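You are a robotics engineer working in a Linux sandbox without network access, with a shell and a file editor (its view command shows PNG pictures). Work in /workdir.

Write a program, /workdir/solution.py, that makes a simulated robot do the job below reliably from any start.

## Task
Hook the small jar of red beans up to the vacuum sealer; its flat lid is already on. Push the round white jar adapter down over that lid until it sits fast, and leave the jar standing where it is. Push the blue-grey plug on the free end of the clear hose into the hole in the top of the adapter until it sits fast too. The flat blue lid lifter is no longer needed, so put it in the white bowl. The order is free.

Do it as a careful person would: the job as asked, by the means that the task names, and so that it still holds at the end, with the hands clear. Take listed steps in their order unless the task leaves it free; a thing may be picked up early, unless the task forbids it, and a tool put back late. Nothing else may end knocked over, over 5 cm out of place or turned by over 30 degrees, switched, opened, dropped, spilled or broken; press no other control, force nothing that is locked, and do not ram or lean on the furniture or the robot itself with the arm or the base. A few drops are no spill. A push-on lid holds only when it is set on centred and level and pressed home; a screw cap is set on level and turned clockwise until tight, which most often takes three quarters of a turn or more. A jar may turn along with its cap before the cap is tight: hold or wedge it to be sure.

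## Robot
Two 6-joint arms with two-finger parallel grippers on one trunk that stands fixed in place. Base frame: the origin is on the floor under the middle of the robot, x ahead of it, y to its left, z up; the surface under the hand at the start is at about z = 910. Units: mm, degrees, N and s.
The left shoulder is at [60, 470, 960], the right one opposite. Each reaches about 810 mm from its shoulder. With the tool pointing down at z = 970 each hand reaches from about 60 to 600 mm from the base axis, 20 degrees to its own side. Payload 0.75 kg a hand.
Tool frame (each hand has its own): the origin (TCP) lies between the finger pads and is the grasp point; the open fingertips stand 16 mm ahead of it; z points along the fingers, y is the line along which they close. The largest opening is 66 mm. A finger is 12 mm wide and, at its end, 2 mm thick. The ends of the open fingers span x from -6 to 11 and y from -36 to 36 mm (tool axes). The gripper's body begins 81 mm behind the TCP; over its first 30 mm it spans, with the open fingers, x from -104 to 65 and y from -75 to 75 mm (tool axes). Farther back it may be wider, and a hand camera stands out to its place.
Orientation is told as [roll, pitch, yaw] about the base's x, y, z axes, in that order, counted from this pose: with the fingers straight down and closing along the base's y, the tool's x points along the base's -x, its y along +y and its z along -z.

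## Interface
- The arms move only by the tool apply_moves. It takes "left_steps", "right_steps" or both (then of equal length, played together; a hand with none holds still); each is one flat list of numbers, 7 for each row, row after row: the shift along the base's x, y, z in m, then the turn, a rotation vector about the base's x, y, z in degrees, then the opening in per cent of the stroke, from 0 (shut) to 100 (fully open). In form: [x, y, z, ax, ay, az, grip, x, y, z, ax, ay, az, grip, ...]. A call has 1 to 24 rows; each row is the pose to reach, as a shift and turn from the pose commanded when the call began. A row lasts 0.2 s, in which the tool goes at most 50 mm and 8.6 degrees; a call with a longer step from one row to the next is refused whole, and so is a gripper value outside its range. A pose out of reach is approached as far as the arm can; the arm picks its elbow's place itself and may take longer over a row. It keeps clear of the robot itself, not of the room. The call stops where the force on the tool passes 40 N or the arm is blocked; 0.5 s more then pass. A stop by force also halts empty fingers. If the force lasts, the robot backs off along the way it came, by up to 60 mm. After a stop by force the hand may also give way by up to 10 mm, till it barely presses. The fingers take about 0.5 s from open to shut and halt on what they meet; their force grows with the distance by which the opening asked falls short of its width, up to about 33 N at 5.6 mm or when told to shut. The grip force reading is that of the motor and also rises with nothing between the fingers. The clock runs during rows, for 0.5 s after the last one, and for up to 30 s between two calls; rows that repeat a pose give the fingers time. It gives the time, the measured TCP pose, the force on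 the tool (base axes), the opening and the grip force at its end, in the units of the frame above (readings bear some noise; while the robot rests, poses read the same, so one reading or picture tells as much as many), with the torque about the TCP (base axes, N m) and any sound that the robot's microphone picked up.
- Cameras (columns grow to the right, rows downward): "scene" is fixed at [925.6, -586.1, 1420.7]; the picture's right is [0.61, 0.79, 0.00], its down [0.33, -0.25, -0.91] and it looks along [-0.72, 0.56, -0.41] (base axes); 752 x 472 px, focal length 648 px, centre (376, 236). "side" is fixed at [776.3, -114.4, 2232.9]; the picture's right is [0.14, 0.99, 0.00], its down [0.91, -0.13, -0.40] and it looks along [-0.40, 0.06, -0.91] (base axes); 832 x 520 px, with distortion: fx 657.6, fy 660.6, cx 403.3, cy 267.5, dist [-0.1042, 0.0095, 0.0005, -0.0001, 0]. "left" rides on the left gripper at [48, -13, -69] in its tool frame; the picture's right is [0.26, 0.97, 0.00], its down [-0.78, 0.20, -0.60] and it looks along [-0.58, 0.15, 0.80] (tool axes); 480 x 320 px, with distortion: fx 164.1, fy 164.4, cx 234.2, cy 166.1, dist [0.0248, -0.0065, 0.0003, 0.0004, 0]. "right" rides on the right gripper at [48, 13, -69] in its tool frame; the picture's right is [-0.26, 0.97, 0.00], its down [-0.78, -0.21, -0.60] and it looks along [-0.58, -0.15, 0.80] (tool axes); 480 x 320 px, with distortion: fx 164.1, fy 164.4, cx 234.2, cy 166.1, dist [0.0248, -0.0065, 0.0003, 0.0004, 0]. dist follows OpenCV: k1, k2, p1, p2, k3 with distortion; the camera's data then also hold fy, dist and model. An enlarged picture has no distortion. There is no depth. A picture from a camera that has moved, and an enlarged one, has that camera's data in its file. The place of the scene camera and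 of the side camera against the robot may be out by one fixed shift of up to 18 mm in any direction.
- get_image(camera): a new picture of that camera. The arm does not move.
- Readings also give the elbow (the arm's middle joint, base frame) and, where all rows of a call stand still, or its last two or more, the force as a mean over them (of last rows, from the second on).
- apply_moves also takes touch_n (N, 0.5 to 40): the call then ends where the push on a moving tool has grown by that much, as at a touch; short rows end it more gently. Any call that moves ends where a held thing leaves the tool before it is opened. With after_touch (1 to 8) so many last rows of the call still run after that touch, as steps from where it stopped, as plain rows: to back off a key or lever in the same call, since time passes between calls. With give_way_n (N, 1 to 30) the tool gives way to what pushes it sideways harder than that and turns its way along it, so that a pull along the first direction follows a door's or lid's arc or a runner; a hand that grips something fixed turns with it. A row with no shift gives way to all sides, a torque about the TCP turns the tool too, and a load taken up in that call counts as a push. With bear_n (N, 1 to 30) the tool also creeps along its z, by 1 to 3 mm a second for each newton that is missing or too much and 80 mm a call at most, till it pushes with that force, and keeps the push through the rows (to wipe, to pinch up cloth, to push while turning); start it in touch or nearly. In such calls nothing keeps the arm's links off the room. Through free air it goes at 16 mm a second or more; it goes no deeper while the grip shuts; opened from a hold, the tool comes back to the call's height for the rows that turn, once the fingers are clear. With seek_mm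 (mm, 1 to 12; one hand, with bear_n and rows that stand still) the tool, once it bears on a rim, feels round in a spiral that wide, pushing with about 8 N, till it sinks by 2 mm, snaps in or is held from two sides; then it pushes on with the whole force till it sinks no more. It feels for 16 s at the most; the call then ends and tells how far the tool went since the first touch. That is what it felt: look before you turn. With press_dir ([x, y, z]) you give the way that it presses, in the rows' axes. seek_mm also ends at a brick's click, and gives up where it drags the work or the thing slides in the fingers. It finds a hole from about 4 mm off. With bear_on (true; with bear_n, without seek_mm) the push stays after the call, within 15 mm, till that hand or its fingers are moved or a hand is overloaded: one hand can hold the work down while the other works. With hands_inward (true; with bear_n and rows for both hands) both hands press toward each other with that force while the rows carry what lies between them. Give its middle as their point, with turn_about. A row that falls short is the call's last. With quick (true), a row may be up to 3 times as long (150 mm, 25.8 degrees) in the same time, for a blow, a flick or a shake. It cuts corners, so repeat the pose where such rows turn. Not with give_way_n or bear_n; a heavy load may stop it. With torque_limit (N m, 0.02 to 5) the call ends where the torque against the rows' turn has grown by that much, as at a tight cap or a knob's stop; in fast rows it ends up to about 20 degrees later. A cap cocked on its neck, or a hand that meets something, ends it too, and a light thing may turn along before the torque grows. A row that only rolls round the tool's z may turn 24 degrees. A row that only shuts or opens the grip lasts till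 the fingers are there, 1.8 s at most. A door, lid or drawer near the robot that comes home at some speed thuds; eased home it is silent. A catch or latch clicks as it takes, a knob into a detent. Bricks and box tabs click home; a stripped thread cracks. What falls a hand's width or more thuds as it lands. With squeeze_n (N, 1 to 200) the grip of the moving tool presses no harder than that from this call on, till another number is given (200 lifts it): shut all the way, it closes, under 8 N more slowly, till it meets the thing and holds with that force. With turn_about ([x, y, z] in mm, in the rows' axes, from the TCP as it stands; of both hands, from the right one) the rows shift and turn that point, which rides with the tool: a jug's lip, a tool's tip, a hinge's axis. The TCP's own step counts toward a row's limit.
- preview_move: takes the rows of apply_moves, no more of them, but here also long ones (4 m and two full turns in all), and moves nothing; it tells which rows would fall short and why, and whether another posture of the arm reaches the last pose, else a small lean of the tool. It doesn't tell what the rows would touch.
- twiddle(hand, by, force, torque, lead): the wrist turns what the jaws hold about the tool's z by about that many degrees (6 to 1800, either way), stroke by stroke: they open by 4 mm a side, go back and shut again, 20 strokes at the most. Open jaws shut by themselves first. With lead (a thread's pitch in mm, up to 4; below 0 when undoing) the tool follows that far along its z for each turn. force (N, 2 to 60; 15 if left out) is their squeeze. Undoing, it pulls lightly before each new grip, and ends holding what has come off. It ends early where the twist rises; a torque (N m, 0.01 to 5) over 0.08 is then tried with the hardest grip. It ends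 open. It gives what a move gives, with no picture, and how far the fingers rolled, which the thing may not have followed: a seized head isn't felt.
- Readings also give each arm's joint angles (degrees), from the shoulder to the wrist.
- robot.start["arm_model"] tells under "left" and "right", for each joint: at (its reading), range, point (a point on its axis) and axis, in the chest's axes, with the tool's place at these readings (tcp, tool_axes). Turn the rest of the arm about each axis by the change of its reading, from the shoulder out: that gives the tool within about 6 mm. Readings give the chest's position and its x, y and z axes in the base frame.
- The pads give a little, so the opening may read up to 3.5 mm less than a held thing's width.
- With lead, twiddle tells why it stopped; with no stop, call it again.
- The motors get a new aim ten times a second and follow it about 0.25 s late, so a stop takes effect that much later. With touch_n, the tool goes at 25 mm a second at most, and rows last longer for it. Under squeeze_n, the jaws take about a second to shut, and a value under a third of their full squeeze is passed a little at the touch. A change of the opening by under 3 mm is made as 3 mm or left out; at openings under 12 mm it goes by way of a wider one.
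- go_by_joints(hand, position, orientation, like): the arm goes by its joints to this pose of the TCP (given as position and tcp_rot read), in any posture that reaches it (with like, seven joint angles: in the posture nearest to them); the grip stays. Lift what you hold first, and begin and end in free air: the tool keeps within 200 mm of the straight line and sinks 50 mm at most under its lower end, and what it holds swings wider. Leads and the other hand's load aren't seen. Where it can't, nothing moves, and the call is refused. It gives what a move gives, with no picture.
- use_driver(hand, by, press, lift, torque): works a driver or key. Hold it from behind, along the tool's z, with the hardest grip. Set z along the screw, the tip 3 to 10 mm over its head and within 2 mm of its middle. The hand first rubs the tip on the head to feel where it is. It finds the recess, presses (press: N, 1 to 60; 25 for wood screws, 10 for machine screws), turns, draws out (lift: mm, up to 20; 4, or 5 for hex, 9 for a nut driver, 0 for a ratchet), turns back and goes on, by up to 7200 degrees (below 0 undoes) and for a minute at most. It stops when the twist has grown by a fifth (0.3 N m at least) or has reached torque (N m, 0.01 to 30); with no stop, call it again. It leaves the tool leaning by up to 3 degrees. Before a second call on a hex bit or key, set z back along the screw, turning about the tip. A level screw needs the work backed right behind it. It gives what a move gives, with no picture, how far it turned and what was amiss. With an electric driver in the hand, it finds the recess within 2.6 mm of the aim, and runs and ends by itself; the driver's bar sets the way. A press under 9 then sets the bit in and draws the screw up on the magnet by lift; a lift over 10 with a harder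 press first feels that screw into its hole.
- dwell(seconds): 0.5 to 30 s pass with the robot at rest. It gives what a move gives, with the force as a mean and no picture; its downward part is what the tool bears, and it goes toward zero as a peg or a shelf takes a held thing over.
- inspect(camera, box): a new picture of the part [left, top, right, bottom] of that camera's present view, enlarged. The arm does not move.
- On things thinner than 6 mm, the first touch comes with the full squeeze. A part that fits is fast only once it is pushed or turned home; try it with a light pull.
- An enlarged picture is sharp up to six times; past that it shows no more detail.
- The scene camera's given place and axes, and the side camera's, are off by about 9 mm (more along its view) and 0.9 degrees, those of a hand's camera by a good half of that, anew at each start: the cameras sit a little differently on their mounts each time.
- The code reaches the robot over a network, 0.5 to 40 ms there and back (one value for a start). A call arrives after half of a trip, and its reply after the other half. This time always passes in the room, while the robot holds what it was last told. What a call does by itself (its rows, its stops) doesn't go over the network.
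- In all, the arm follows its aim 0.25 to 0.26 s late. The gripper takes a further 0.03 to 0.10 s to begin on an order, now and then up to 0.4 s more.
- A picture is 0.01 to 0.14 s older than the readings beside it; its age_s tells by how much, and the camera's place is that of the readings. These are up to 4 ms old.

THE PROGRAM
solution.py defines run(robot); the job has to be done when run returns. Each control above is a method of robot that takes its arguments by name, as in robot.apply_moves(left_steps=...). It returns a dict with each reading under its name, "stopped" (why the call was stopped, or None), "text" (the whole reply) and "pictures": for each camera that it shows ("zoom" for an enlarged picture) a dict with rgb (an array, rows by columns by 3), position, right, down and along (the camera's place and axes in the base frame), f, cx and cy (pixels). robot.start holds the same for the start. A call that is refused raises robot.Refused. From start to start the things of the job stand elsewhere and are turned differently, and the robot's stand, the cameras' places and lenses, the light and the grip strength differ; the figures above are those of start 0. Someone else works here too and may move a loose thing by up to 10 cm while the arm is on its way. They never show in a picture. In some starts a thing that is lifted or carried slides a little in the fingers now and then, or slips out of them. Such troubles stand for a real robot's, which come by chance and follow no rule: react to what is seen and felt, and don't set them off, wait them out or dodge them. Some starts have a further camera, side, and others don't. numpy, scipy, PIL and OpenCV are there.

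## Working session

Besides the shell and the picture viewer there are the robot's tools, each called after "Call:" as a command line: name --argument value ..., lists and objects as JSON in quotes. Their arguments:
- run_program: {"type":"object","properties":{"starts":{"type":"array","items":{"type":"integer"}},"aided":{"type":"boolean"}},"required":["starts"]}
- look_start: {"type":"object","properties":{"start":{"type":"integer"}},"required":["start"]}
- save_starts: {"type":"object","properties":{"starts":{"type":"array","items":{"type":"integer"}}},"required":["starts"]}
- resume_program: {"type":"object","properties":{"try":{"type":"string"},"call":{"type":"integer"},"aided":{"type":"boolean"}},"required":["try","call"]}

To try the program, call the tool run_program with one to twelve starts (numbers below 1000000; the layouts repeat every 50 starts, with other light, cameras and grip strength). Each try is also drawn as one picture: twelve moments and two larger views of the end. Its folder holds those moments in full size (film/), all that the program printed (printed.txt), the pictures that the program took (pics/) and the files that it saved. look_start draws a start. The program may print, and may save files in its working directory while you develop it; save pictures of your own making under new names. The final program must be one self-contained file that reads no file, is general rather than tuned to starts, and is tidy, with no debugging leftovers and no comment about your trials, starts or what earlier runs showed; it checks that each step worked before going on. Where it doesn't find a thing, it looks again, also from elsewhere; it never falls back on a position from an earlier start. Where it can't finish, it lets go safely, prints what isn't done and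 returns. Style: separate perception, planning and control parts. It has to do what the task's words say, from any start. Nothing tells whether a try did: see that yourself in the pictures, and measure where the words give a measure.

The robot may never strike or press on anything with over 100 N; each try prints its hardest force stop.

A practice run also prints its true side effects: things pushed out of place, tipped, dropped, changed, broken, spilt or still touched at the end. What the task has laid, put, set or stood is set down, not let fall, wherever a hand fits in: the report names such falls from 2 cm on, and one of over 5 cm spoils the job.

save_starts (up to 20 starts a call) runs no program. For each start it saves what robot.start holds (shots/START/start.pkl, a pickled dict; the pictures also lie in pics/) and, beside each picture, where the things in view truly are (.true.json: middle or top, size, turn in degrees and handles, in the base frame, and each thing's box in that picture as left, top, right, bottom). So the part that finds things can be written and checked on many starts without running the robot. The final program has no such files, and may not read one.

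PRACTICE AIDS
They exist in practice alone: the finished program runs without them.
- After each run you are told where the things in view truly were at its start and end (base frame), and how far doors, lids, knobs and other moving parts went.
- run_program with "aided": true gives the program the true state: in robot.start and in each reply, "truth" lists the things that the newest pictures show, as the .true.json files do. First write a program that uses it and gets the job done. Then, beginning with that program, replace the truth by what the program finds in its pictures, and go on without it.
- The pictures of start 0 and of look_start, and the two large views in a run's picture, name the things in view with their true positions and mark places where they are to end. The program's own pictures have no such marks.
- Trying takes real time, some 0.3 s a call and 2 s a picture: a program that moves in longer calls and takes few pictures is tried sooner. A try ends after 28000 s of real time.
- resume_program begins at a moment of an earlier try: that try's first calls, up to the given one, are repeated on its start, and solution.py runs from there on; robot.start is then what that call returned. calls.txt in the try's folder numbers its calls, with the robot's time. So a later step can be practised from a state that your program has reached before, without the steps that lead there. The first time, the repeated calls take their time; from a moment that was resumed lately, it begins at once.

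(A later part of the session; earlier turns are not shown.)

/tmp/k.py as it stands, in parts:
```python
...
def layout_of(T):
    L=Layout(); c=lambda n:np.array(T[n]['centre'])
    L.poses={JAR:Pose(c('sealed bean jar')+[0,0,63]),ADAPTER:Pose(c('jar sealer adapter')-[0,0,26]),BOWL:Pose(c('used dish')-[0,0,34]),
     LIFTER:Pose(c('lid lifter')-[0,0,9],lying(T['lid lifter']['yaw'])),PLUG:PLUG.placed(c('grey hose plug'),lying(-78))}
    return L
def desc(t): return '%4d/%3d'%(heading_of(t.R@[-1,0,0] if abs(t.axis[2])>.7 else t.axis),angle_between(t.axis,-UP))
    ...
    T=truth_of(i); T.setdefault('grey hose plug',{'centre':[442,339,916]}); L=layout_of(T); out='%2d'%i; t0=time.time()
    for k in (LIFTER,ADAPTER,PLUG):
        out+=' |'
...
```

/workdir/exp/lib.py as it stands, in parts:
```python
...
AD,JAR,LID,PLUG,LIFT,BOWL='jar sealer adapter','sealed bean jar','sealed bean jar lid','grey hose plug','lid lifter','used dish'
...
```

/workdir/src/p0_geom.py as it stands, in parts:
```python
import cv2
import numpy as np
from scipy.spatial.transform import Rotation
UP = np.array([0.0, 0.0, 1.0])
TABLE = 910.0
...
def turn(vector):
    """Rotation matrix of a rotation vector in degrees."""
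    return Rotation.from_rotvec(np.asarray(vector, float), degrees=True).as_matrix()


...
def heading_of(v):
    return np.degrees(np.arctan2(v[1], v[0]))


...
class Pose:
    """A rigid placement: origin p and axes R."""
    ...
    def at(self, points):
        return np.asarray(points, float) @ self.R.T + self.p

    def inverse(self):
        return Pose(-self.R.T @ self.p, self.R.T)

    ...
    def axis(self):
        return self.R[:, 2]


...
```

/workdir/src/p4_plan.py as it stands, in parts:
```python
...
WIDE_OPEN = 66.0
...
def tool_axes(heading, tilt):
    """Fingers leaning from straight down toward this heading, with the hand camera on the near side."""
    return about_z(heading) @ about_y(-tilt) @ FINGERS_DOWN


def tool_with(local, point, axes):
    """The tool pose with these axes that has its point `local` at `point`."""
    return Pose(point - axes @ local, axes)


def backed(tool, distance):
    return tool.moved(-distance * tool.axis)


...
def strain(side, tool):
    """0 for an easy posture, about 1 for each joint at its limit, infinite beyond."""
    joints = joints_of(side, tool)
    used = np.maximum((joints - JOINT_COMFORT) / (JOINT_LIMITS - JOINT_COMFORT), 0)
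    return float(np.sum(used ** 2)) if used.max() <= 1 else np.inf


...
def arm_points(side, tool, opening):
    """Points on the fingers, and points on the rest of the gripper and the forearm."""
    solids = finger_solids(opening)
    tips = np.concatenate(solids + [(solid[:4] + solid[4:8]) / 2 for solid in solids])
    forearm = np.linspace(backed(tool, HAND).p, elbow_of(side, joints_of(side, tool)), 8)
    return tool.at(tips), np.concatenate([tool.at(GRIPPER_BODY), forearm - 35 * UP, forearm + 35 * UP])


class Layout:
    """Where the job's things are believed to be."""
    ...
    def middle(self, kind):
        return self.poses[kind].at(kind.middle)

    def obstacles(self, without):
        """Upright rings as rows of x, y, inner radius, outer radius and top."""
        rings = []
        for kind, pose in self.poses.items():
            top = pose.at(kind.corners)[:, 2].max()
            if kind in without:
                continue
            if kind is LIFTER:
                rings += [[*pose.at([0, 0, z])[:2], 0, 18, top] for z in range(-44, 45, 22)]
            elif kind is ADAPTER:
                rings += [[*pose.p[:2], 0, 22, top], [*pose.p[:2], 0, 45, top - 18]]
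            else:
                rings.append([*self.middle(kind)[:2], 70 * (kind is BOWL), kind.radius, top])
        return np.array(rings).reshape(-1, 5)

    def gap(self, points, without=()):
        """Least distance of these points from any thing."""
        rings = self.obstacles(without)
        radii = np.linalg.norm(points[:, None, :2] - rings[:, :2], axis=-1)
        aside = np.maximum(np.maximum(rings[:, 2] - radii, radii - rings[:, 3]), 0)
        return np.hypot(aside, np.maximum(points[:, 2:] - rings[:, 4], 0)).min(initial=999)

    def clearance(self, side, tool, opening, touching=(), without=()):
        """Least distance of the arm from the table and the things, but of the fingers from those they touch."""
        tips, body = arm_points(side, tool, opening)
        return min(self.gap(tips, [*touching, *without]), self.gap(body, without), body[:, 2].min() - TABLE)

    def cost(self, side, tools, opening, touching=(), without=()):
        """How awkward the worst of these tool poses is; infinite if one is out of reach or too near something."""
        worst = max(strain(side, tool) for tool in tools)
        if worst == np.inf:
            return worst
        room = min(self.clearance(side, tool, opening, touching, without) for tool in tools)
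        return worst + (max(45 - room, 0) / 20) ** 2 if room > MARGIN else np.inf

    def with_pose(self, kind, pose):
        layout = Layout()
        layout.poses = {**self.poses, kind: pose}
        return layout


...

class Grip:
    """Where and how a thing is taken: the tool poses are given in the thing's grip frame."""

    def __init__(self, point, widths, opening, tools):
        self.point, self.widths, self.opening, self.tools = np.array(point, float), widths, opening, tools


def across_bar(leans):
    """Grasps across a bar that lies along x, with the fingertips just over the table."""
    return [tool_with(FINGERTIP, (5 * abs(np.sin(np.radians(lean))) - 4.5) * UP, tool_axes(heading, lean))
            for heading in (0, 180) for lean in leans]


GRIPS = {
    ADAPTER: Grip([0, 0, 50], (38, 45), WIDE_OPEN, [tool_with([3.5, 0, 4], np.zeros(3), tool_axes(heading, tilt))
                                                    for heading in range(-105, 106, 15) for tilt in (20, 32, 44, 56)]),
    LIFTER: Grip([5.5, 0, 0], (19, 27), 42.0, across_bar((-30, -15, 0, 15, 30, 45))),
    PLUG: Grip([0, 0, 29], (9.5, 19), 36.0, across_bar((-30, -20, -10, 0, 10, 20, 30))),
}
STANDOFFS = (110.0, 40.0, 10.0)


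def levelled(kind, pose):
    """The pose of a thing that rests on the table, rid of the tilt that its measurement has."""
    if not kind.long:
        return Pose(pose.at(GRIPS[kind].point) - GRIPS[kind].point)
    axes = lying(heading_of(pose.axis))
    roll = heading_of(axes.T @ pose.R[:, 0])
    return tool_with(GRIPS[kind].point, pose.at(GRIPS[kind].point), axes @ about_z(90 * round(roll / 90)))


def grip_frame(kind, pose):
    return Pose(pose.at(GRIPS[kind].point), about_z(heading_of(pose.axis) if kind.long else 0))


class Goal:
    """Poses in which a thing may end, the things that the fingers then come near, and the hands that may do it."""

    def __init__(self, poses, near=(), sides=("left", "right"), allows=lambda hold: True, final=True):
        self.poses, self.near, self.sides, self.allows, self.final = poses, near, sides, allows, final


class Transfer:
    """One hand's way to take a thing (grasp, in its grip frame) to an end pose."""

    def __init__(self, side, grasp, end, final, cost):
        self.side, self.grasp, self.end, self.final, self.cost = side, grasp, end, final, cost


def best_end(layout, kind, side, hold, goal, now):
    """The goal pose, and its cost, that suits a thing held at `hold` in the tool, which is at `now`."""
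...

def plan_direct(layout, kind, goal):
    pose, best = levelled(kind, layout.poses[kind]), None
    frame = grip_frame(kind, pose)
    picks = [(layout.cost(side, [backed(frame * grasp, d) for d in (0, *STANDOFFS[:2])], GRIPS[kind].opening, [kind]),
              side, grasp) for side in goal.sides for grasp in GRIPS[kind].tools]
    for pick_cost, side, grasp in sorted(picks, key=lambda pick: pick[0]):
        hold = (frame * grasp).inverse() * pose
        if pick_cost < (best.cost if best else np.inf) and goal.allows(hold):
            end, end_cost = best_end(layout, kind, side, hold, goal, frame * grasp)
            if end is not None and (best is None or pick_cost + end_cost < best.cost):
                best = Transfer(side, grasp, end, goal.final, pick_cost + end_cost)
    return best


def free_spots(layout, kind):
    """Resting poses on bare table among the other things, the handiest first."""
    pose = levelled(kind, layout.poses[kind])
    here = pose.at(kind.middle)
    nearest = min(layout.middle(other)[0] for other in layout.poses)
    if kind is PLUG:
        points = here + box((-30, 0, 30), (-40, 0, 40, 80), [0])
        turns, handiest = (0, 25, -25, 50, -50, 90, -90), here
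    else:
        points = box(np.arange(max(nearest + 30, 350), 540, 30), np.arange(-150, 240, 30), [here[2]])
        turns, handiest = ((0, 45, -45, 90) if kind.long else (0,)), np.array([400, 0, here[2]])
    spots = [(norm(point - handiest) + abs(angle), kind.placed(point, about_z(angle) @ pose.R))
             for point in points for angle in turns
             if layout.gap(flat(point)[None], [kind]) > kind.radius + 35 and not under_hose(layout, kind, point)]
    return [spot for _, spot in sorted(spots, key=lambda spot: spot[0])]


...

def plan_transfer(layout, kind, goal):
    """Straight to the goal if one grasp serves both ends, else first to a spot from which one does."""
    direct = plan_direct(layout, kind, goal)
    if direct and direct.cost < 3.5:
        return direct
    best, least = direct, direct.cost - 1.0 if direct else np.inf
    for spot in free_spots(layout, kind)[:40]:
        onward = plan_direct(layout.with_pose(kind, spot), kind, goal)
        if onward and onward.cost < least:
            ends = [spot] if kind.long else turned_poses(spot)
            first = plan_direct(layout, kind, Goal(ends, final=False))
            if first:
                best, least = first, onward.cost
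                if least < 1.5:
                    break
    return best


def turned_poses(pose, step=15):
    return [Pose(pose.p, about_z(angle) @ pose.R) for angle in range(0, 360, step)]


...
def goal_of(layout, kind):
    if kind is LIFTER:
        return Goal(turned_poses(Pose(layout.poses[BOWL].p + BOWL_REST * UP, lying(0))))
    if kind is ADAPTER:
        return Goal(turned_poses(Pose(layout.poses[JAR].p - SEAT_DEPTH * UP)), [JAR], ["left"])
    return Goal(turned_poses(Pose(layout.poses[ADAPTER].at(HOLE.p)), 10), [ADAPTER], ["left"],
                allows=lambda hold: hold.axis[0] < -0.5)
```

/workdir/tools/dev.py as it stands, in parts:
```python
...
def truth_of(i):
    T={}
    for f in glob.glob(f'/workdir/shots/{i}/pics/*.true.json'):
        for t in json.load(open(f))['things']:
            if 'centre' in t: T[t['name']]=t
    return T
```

View /workdir/view/m.png

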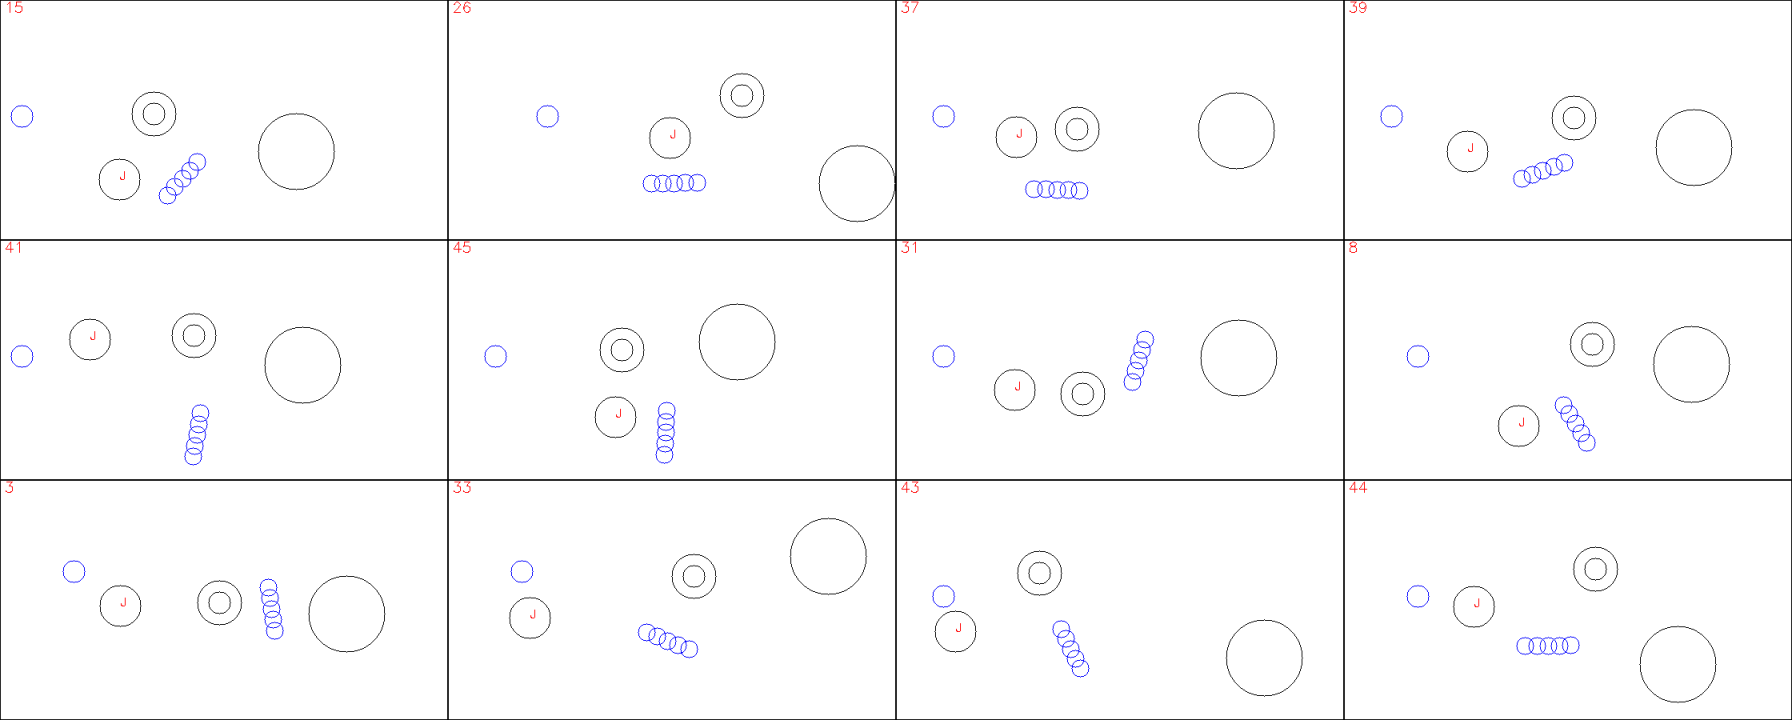

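```bash
cd /workdir && cat > /tmp/m.py <<'EOF'
__name__='x'
exec(open('/tmp/k.py').read())
old=Layout.obstacles
def obs(self,without):
    r=old(self,without); j=r[:,3]==41
    if j.any():
        n=r[j].copy(); n[:,3]=36; r[j,4]-=26; r=np.vstack([r,n])
    return r
Layout.obstacles=obs
for i,k in [(i,LIFTER) for i in (15,26,39,45,31,3)]+[(i,PLUG) for i in (33,43,44,1,3,36)]:
    T=truth_of(i); T.setdefault('grey hose plug',{'centre':[442,339,916]}); L=layout_of(T)
    f=grip_frame(k,L.poses[k]); o=[]
    for sk,sh,mx in ((0,0,30),(0,0,50),(0,1,50),(15,1,50),(30,1,50),(30,1,30)):
        best=(-1,)
        for side in('left','right'):
          for hd in (0,180):
            for s in {0,sk,-sk}:
              for lean in range(-30,mx+1,10):
                for d in ({LIFTER:(-35,-18,0,20),PLUG:(-8,0,3)}[k] if sh else (0,)):
                    g=f*tool_with(FINGERTIP,(5*abs(np.sin(np.radians(lean)))-4.5)*UP+[d,0,0],tool_axes(hd+s,lean))
                    if max(strain(side,backed(g,x)) for x in (0,90))>9: continue
                    op={LIFTER:38,PLUG:30}[k]
                    t,b=arm_points(side,g,op)
                    if b[:,2].min()<TABLE+12: continue
                    c=min(min(L.gap(a,[k]) for a in arm_points(side,backed(g,x),op)) for x in(0,40,90))
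                    best=max(best,(round(c),side[0],hd+s,lean,d))
        o.append(best)
    print(i,k.name,*o)
EOF
python3 /tmp/m.py
```

```text
15 lid lifter (33, 'l', 0, -10, 0) (33, 'l', 0, -10, 0) (35, 'l', 0, 0, 20) (40, 'r', 165, 30, 0) (41, 'r', 150, 40, -35) (40, 'r', 150, 30, 0)
26 lid lifter (0, 'r', 180, 30, 0) (17, 'r', 180, 50, 0) (31, 'l', 0, 50, -35) (34, 'l', 15, 40, -35) (31, 'l', 0, 50, -35) (29, 'r', 150, 30, 20)
39 lid lifter (37, 'l', 180, 0, 0) (37, 'l', 180, 0, 0) (37, 'l', 180, 0, 0) (44, 'l', 195, 0, 0) (44, 'l', 150, -10, 20) (44, 'l', 150, -10, 20)
45 lid lifter (21, 'r', 180, -30, 0) (33, 'r', 0, 50, 0) (56, 'r', 0, 50, -35) (59, 'r', 15, 50, -35) (63, 'r', 30, 50, -35) (60, 'r', 210, -30, -35)
31 lid lifter (33, 'r', 180, 20, 0) (33, 'r', 180, 20, 0) (33, 'r', 180, 20, 0) (42, 'r', 195, 20, -18) (39, 'r', 210, 10, 0) (39, 'r', 210, 10, 0)
3 lid lifter (21, 'r', 180, 0, 0) (21, 'r', 180, 0, 0) (21, 'r', 180, 0, 20) (38, 'r', -15, 50, -35) (40, 'r', -30, 50, -35) (38, 'r', 150, -30, -35)
33 plug (0, 'l', 180, 20, 0) (1, 'l', 0, 50, 0) (8, 'l', 0, 50, -8) (28, 'l', -15, 50, -8) (36, 'l', -30, 50, -8) (28, 'l', 150, -30, -8)
43 plug (0, 'l', 180, 30, 0) (1, 'l', 0, 50, 0) (5, 'l', 0, 50, -8) (14, 'l', -15, 50, -8) (18, 'l', -30, 50, -8) (13, 'l', 150, -30, -8)
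44 plug (48, 'l', 180, -30, 0) (51, 'l', 0, 50, 0) (59, 'l', 0, 50, -8) (63, 'l', -15, 50, -8) (64, 'l', -30, 50, -8) (62, 'l', 150, -30, -8)
1 plug (46, 'l', 180, -30, 0) (54, 'l', 0, 50, 0) (59, 'l', 0, 50, -8) (63, 'l', -15, 50, -8) (67, 'l', -30, 50, -8) (64, 'l', 150, -30, -8)
3 plug (42, 'l', 180, -30, 0) (51, 'l', 0, 50, 0) (56, 'l', 0, 50, -8) (59, 'l', -15, 50, -8) (63, 'l', -30, 50, -8) (60, 'l', 150, -30, -8)
36 plug (53, 'l', 180, -30, 0) (56, 'l', 0, 50, 0) (64, 'l', 0, 50, -8) (68, 'l', 15, 50, -8) (66, 'l', 30, 50, -8) (65, 'l', 210, -30, -8)
```

```bash
cd /workdir && python3 - <<'EOF'
s=open('src/p4_plan.py').read()
s=s.replace('''            else:
                rings.append([*self.middle(kind)[:2], 70 * (kind is BOWL), kind.radius, top])''','''            elif kind is JAR:
                rings += [[*pose.p[:2], 0, 36, top], [*pose.p[:2], 0, 41, top - 26]]
            else:
                rings.append([*self.middle(kind)[:2], 70 * (kind is BOWL), kind.radius, top])''')
s=s.replace('''        tips, body = arm_points(side, tool, opening)
        return min(self.gap(tips, [*touching, *without]), self.gap(body, without), body[:, 2].min() - TABLE)
''','''        tips, body = arm_points(side, tool, opening)
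        return min(self.gap(tips, [*touching, *without]), self.gap(body, without), 1.5 * (body[:, 2].min() - TABLE))
''')
a=s.index('class Grip:'); b=s.index('def levelled')
s=s[:a]+'''class Grip:
    """Where a thing is taken, and its grasps: (awkwardness, tool pose in the thing's grip frame)."""

    def __init__(self, point, widths, opening, grasps):
        self.point, self.widths, self.opening, self.grasps = np.array(point, float), widths, opening, grasps


def round_knob():
    return [(0.0, tool_with([3.5, 0, 4], np.zeros(3), tool_axes(heading, tilt)))
            for heading in range(-105, 106, 15) for tilt in (20, 32, 44, 56)]


def across_bar(offsets, opening):
    """Grasps across a bar that lies along x, with the lower fingertip just over the table."""
    grasps = []
    for heading, lean, roll, offset in itertools.product((0, 180), range(-30, 51, 10), (0, -14, 14), offsets):
        axes = turn([roll, 0, 0]) @ tool_axes(heading, lean)
        lowest = (box([-5, 5], [-opening / 2, opening / 2], [0]) @ axes.T)[:, 2].min()
        awkward = 0.6 * (roll != 0) + 0.4 * (lean > 30) + abs(offset) / 50
        grasps.append((awkward, tool_with(FINGERTIP, np.array([offset, 0, max(-lowest - 5.5, -4.5)]), axes)))
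    return grasps


GRIPS = {
    ADAPTER: Grip([0, 0, 50], (38, 45), WIDE_OPEN, round_knob()),
    LIFTER: Grip([5.5, 0, 0], (19, 27), 38.0, across_bar((0, -30, 18), 38.0)),
    PLUG: Grip([0, 0, 29], (9.5, 19), 31.0, across_bar((0, -7), 31.0)),
}
STANDOFFS = (110.0, 40.0, 10.0)


'''+s[b:]
a=s.index('class Goal:'); b=s.index('class Transfer')
s=s[:a]+'''class Goal:
    """Poses in which a thing may end, the things that the fingers then come near, and how it may be held."""

    def __init__(self, poses, near=(), sides=("left", "right"), allows=lambda hold: True, final=True):
        self.poses, self.near, self.sides, self.allows, self.final = poses, near, sides, allows, final


'''+s[b:]
a=s.index('def plan_direct'); b=s.index('def free_spots')
s=s[:a]+'''def possible_picks(layout, kind, sides=("left", "right"), most_awkward=np.inf):
    """(cost, side, grasp) of every way to take the thing where it is, the easiest first."""
    frame, grip = grip_frame(kind, layout.poses[kind]), GRIPS[kind]
    picks = [(awkward + layout.cost(side, [backed(frame * grasp, d) for d in (0, 40, 100)], grip.opening, [kind]),
              side, grasp) for side in sides for awkward, grasp in grip.grasps if awkward <= most_awkward]
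    return sorted((pick for pick in picks if pick[0] < np.inf), key=lambda pick: pick[0])


def plan_direct(layout, kind, goal, picks):
    pose, best = levelled(kind, layout.poses[kind]), None
    frame = grip_frame(kind, pose)
    for pick_cost, side, grasp in picks:
        hold = (frame * grasp).inverse() * pose
        if pick_cost < (best.cost if best else np.inf) and side in goal.sides and goal.allows(hold):
            end, end_cost = best_end(layout, kind, side, hold, goal, frame * grasp)
            if end is not None and (best is None or pick_cost + end_cost < best.cost):
                best = Transfer(side, grasp, end, goal.final, pick_cost + end_cost)
    return best


'''+s[b:]
a=s.index('def plan_transfer'); b=s.index('def turned_poses')
s=s[:a]+'''def plan_transfer(layout, kind, goal, later=None):
    """Straight to the goal if one grasp serves both ends, else first to a spot from which one does.

    `later` is the layout as it will be when the thing goes to its goal."""
    later = later or layout
    direct = plan_direct(later, kind, goal, possible_picks(later, kind, goal.sides))
    if direct and direct.cost < (2.6 if kind is PLUG else 4.0):
        return direct
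    best, least = direct, direct.cost if direct else np.inf
    picks = possible_picks(layout, kind)[:24]
    fetched = 0
    for spot in free_spots(layout, kind):
        first = plan_direct(layout, kind, Goal([spot] if kind.long else turned_poses(spot), final=False), picks)
        if first:
            then = later.with_pose(kind, spot)
            onward = plan_direct(then, kind, goal, possible_picks(then, kind, goal.sides, 0.0))
            fetched += 1
            if onward and max(first.cost, onward.cost) + 0.7 < least:
                best, least = first, max(first.cost, onward.cost) + 0.7
            if (best is not direct and least < 2.2) or fetched > (20 if best else 80):
                break
    return best


'''+s[b:]
s=s.replace("np.arange(max(nearest + 30, 350), 540, 30)","np.arange(nearest + 25, 540, 35)").replace("np.arange(-150, 240, 30)","np.arange(-175, 250, 35)")
s=s.replace("allows=lambda hold: hold.axis[0] < -0.5)","allows=lambda hold: hold.axis[0] < -0.5 and abs(hold.R[1, :2]).max() > 0.99)")
open('src/p4_plan.py','w').write(s)
s=open('src/p0_geom.py').read()
s=s.replace("import cv2\n","import itertools\n\nimport cv2\n")
open('src/p0_geom.py','w').write(s)
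s=open('/tmp/k.py').read()
a=s.index("    for k in (LIFTER,ADAPTER,PLUG):")
s=s[:a]+'''    seat=Pose(L.poses[JAR].p-16*UP)
    def step(k,later=None):
        global out
        out+=' |'
        for _ in range(3):
            t=plan_transfer(L,k,goal_of(later or L,k),later)
            if t is None: out+=' NONE'; break
            if later and t.final: break
            g=grip_frame(k,L.poses[k])*t.grasp; e=t.end*(g.inverse()*levelled(k,L.poses[k])).inverse()
            out+=' %s%s>%s c%.1f g%.0f'%(t.side[0],desc(g),desc(e),t.cost,L.clearance(t.side,g,GRIPS[k].opening,[k]))
            if not t.final: out+=' RELAY%s%d'%(np.round(t.end.at(k.middle)-L.middle(k))[:2].astype(int),heading_of(t.end.axis))
            L.poses[k]=t.end
            if t.final or later: break
    step(PLUG,L.with_pose(ADAPTER,seat))
    ease=lambda l:min([p[0] for p in possible_picks(l,LIFTER)]+[99])
    for k in ((ADAPTER,LIFTER) if ease(L.with_pose(ADAPTER,seat))<ease(L)-.2 else (LIFTER,ADAPTER)): step(k)
    step(PLUG)
    print(out.replace(' ','_').replace('_|',' | ').replace('_',' '),'%.0fs'%(time.time()-t0))
'''
open('/tmp/k.py','w').write(s)
EOF
python3 /tmp/k.py | sed 's/  */ /g; s/\/ /\//g; s/> />/g'
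```

```text
 0 | | r 16/10>14/10 c1.0 g63 | l -75/32>-75/32 c0.0 g63 | l -78/9>-110/80 c1.0 g46 2s
 1 | l 102/29>102/29 c0.1 g45 RELAY[30 40]-78 | r 121/24>110/24 c3.9 g50 | l -75/32>-75/32 c0.0 g63 | l -78/0>-110/90 c1.0 g45 2s
 2 | | l -75/32>-75/32 c0.0 g46 | r 69/10>75/10 c1.5 g30 | l -78/9>-100/80 c1.0 g41 1s
 3 | l -78/29>-78/29 c0.2 g37 RELAY[30 40]-78 | l -44/32>-44/32 c0.0 g53 | r 7/10>15/10 c2.6 g18 | l -78/0>-120/90 c1.0 g41 2s
 4 | l -78/20>-27/19 c0.3 g37 RELAY[0 0]-27 | r 102/9>89/9 c1.1 g33 | l -29/44>-29/44 c0.0 g57 | l -27/0>30/90 c1.2 g42 2s
 5 | l -78/29>-78/29 c0.1 g57 RELAY[30 0]-78 | r 94/9>59/9 c0.9 g58 | l 14/32>14/32 c0.0 g45 | l -78/0>-120/90 c1.1 g39 2s
 6 | | r 119/10>104/10 c0.8 g45 | l -90/56>-90/56 c0.1 g48 | l -78/9>-120/80 c0.8 g76 2s
 7 | l -78/29>-78/29 c0.0 g49 RELAY[30 40]-78 | r 94/0>90/0 c0.7 g59 | l 0/56>-14/56 c0.5 g32 | l -78/9>-110/80 c0.9 g47 3s
 8 | | r 31/20>30/19 c2.9 g20 | l -75/44>-75/44 c0.0 g57 | l -78/20>-90/70 c0.7 g74 2s
 9 | l -78/29>-52/29 c0.4 g37 RELAY[30 40]-52 | r 78/0>75/0 c0.7 g73 | l -29/32>-29/32 c1.1 g25 | l -52/0>-120/90 c1.6 g34 3s
10 | | r 6/9>0/9 c0.7 g50 | l-105/56>-90/56 c0.8 g42 | l -78/9>-110/80 c0.9 g71 2s
11 | | r 13/20>14/20 c2.3 g26 | l-105/56>-90/56 c0.5 g33 | l -78/9>-110/80 c0.9 g49 2s
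12 | | r 109/20>89/19 c2.5 g37 | r 44/32>44/32 c0.1 g41 RELAY[-147 123]0 l 0/56>-14/56 c0.4 g34 | l -78/9>-120/100 c2.1 g36 2s
13 | l 102/29>102/29 c0.1 g50 RELAY[-30 40]-78 | r -78/29>-90/29 c3.8 g49 | l 0/32>0/32 c0.0 g45 | l -78/9>-90/80 c1.0 g38 2s
14 | | r 116/0>105/0 c0.8 g73 | l -75/56>-90/56 c0.4 g48 | l -78/9>-120/80 c0.8 g76 2s
15 | | r 142/17>122/17 c3.1 g41 | l-105/20>-105/20 c0.4 g32 | l -78/29>-90/60 c0.6 g50 2s
16 | | r 92/10>90/10 c0.7 g43 | r 59/20>59/20 c0.0 g45 RELAY[-29 -18]0 l 0/56>-14/56 c0.9 g30 | l -78/0>-130/90 c2.0 g26 2s
17 | l 102/29>102/29 c0.3 g42 RELAY[30 40]-78 | r 72/10>75/10 c1.1 g42 | l 0/44>0/44 c0.0 g50 | l -78/0>-120/90 c1.1 g42 2s
18 | | r 12/0>14/0 c0.7 g64 | l -90/44>-90/44 c0.0 g56 | l -78/0>-130/90 c1.1 g43 2s
19 | l -78/29>-78/29 c0.0 g54 RELAY[30 0]-78 | l 0/32>0/32 c0.0 g44 | r 11/10>14/10 c2.0 g25 | l -78/0>-120/90 c1.4 g35 2s
20 | l -78/29>-78/29 c0.1 g39 RELAY[ 0 40]-78 | r 20/0>14/0 c0.7 g47 | l -14/56>-29/56 c0.1 g42 | l -78/0>-140/90 c1.3 g39 1s
21 | l -78/29>-52/29 c0.1 g40 RELAY[30 40]-52 | r 40/10>44/10 c0.7 g61 | l 14/56>0/56 c0.1 g48 | l -52/0>-110/90 c1.1 g42 3s
22 | | r -19/20>-15/20 c1.8 g36 | l -90/44>-90/44 c0.0 g41 | l -78/20>-90/70 c0.6 g72 2s
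23 | | r -7/10>-15/10 c1.8 g24 | l-105/32>-105/32 c0.0 g53 | l -78/20>-80/70 c0.6 g74 2s
24 | | r 17/29>17/29 c1.0 g30 RELAY[ 200 -227]18 r 18/10>15/9 c0.7 g59 | l -29/44>-29/44 c0.0 g57 | l -78/0>-130/90 c1.0 g46 3s
25 | | r 31/0>29/0 c1.3 g30 | l-105/44>-105/44 c0.0 g51 | l -78/9>-120/80 c0.8 g76 1s
26 | | r 98/32>53/32 c2.4 g24 RELAY[ 24 -136]-133 r 46/20>89/20 c1.6 g43 | r 29/20>29/20 c0.0 g50 RELAY[-152 29]0 l -14/56>-14/56 c0.1 g47 | l -78/9>-110/80 c0.8 g42 3s
27 | | r 86/9>59/9 c0.9 g41 | l -14/20>-14/20 c0.0 g47 | l -78/29>-80/60 c0.6 g50 2s
28 | l 102/29>102/29 c0.1 g43 RELAY[30 40]-78 | l -75/32>-75/32 c0.0 g62 | r 104/20>90/20 c1.9 g54 | l -78/0>-110/90 c1.0 g42 2s
29 | l -78/29>-78/29 c0.0 g46 RELAY[30 40]-78 | r 33/0>30/0 c0.7 g55 | l -29/32>-29/32 c0.0 g53 | l -78/0>-120/90 c1.0 g51 2s
30 | | r 138/20>104/20 c1.7 g54 | l -75/44>-90/44 c0.1 g57 | l -78/0>-110/90 c1.1 g41 2s
31 | | l 14/44>0/44 c0.1 g45 | r 163/29>135/29 c2.8 g49 | l -78/0>-120/90 c2.4 g22 2s
32 | | r 89/20>90/20 c1.0 g43 | l -44/44>-15/44 c0.1 g55 | l -78/20>-90/70 c1.0 g33 2s
33 | l -89/51>-89/51 c4.6 g19 RELAY[30 80]-78 | r 66/10>59/9 c0.9 g56 | l -75/44>-75/44 c0.0 g57 | l -78/0>-110/90 c1.6 g31 2s
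34 | l 102/29>102/29 c0.1 g41 RELAY[30 40]-78 | r 52/10>45/10 c0.9 g54 | l -75/32>-75/32 c0.0 g63 | l -78/0>-110/90 c1.2 g37 2s
35 | l -78/20>-27/19 c0.2 g43 RELAY[0 0]-27 | r 95/10>90/10 c0.9 g63 | l 0/56>0/56 c0.5 g32 | l -27/0>30/90 c1.1 g42 2s
36 | l 102/29>77/29 c0.1 g50 RELAY[-30 40]-102 | r 65/20>59/20 c1.9 g52 | l 29/44>29/44 c0.1 g49 | l-102/0>-110/90 c0.9 g44 3s
37 | l 102/29>102/29 c0.1 g50 RELAY[30 40]-78 | r 88/29>89/29 c3.5 g32 | l 29/56>0/56 c0.3 g39 | l -78/20>-70/70 c1.0 g34 3s
38 | | r 0/20>0/20 c2.0 g30 | l -75/44>-75/44 c0.0 g57 | l -78/20>-80/70 c0.7 g74 2s
39 | | l -75/32>-75/32 c0.0 g48 | r -68/20>-60/20 c2.4 g55 | l -78/9>-110/80 c1.7 g26 2s
40 | l -78/29>-52/29 c0.0 g60 RELAY[30 0]-52 | r 14/9>14/10 c0.7 g57 | l -29/56>-14/56 c0.0 g48 | l -52/0>-110/90 c1.3 g35 3s
41 | l 102/29>77/29 c0.1 g50 RELAY[-30 0]-102 | r -11/17>-17/17 c2.7 g65 | l -59/32>-59/32 c0.0 g57 | l-102/0>-110/90 c2.6 g19 3s
42 | l -78/20>-27/19 c0.2 g42 RELAY[0 0]-27 | r 86/20>89/20 c1.5 g40 | l 14/56>0/56 c1.2 g24 | l -27/0>40/90 c1.3 g36 2s
43 | NONE | r 25/29>0/29 c2.9 g37 | l -75/20>-75/20 c0.0 g67 | NONE 2s
44 | l -78/29>-52/29 c0.4 g37 RELAY[ 0 40]-52 | r 91/20>89/20 c1.3 g49 | l -44/44>-59/44 c0.0 g57 | l -52/0>-110/90 c1.5 g32 3s
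45 | | r -3/29>41/29 c0.9 g40 RELAY[ 25 -47]41 r 41/10>45/10 c0.9 g40 | l-105/44>-105/44 c0.1 g45 | l -78/20>-80/70 c0.6 g74 3s
46 | l -78/20>-78/19 c0.0 g42 RELAY[ 0 40]-78 | r 4/20>0/19 c1.6 g54 | l 0/32>0/32 c0.9 g29 | l -78/0>-120/90 c1.1 g37 2s
47 | l -78/20>-53/19 c0.0 g49 RELAY[0 0]-52 | r 102/9>104/9 c1.1 g32 | l -44/32>-44/32 c0.0 g51 | l -52/0>-110/90 c1.1 g53 2s
48 | | r 13/10>14/10 c0.7 g55 | r 29/32>29/32 c0.0 g52 RELAY[-81 -37]0 l -14/56>-14/56 c0.5 g38 | l -78/0>-130/90 c1.6 g43 2s
49 | l -78/20>-78/19 c0.0 g51 RELAY[ 0 40]-78 | r 52/9>59/9 c0.7 g55 | r 44/32>0/32 c0.1 g46 RELAY[-33 -45]0 l -29/56>-14/56 c0.6 g31 | l -78/0>-110/90 c1.2 g38 2s
```

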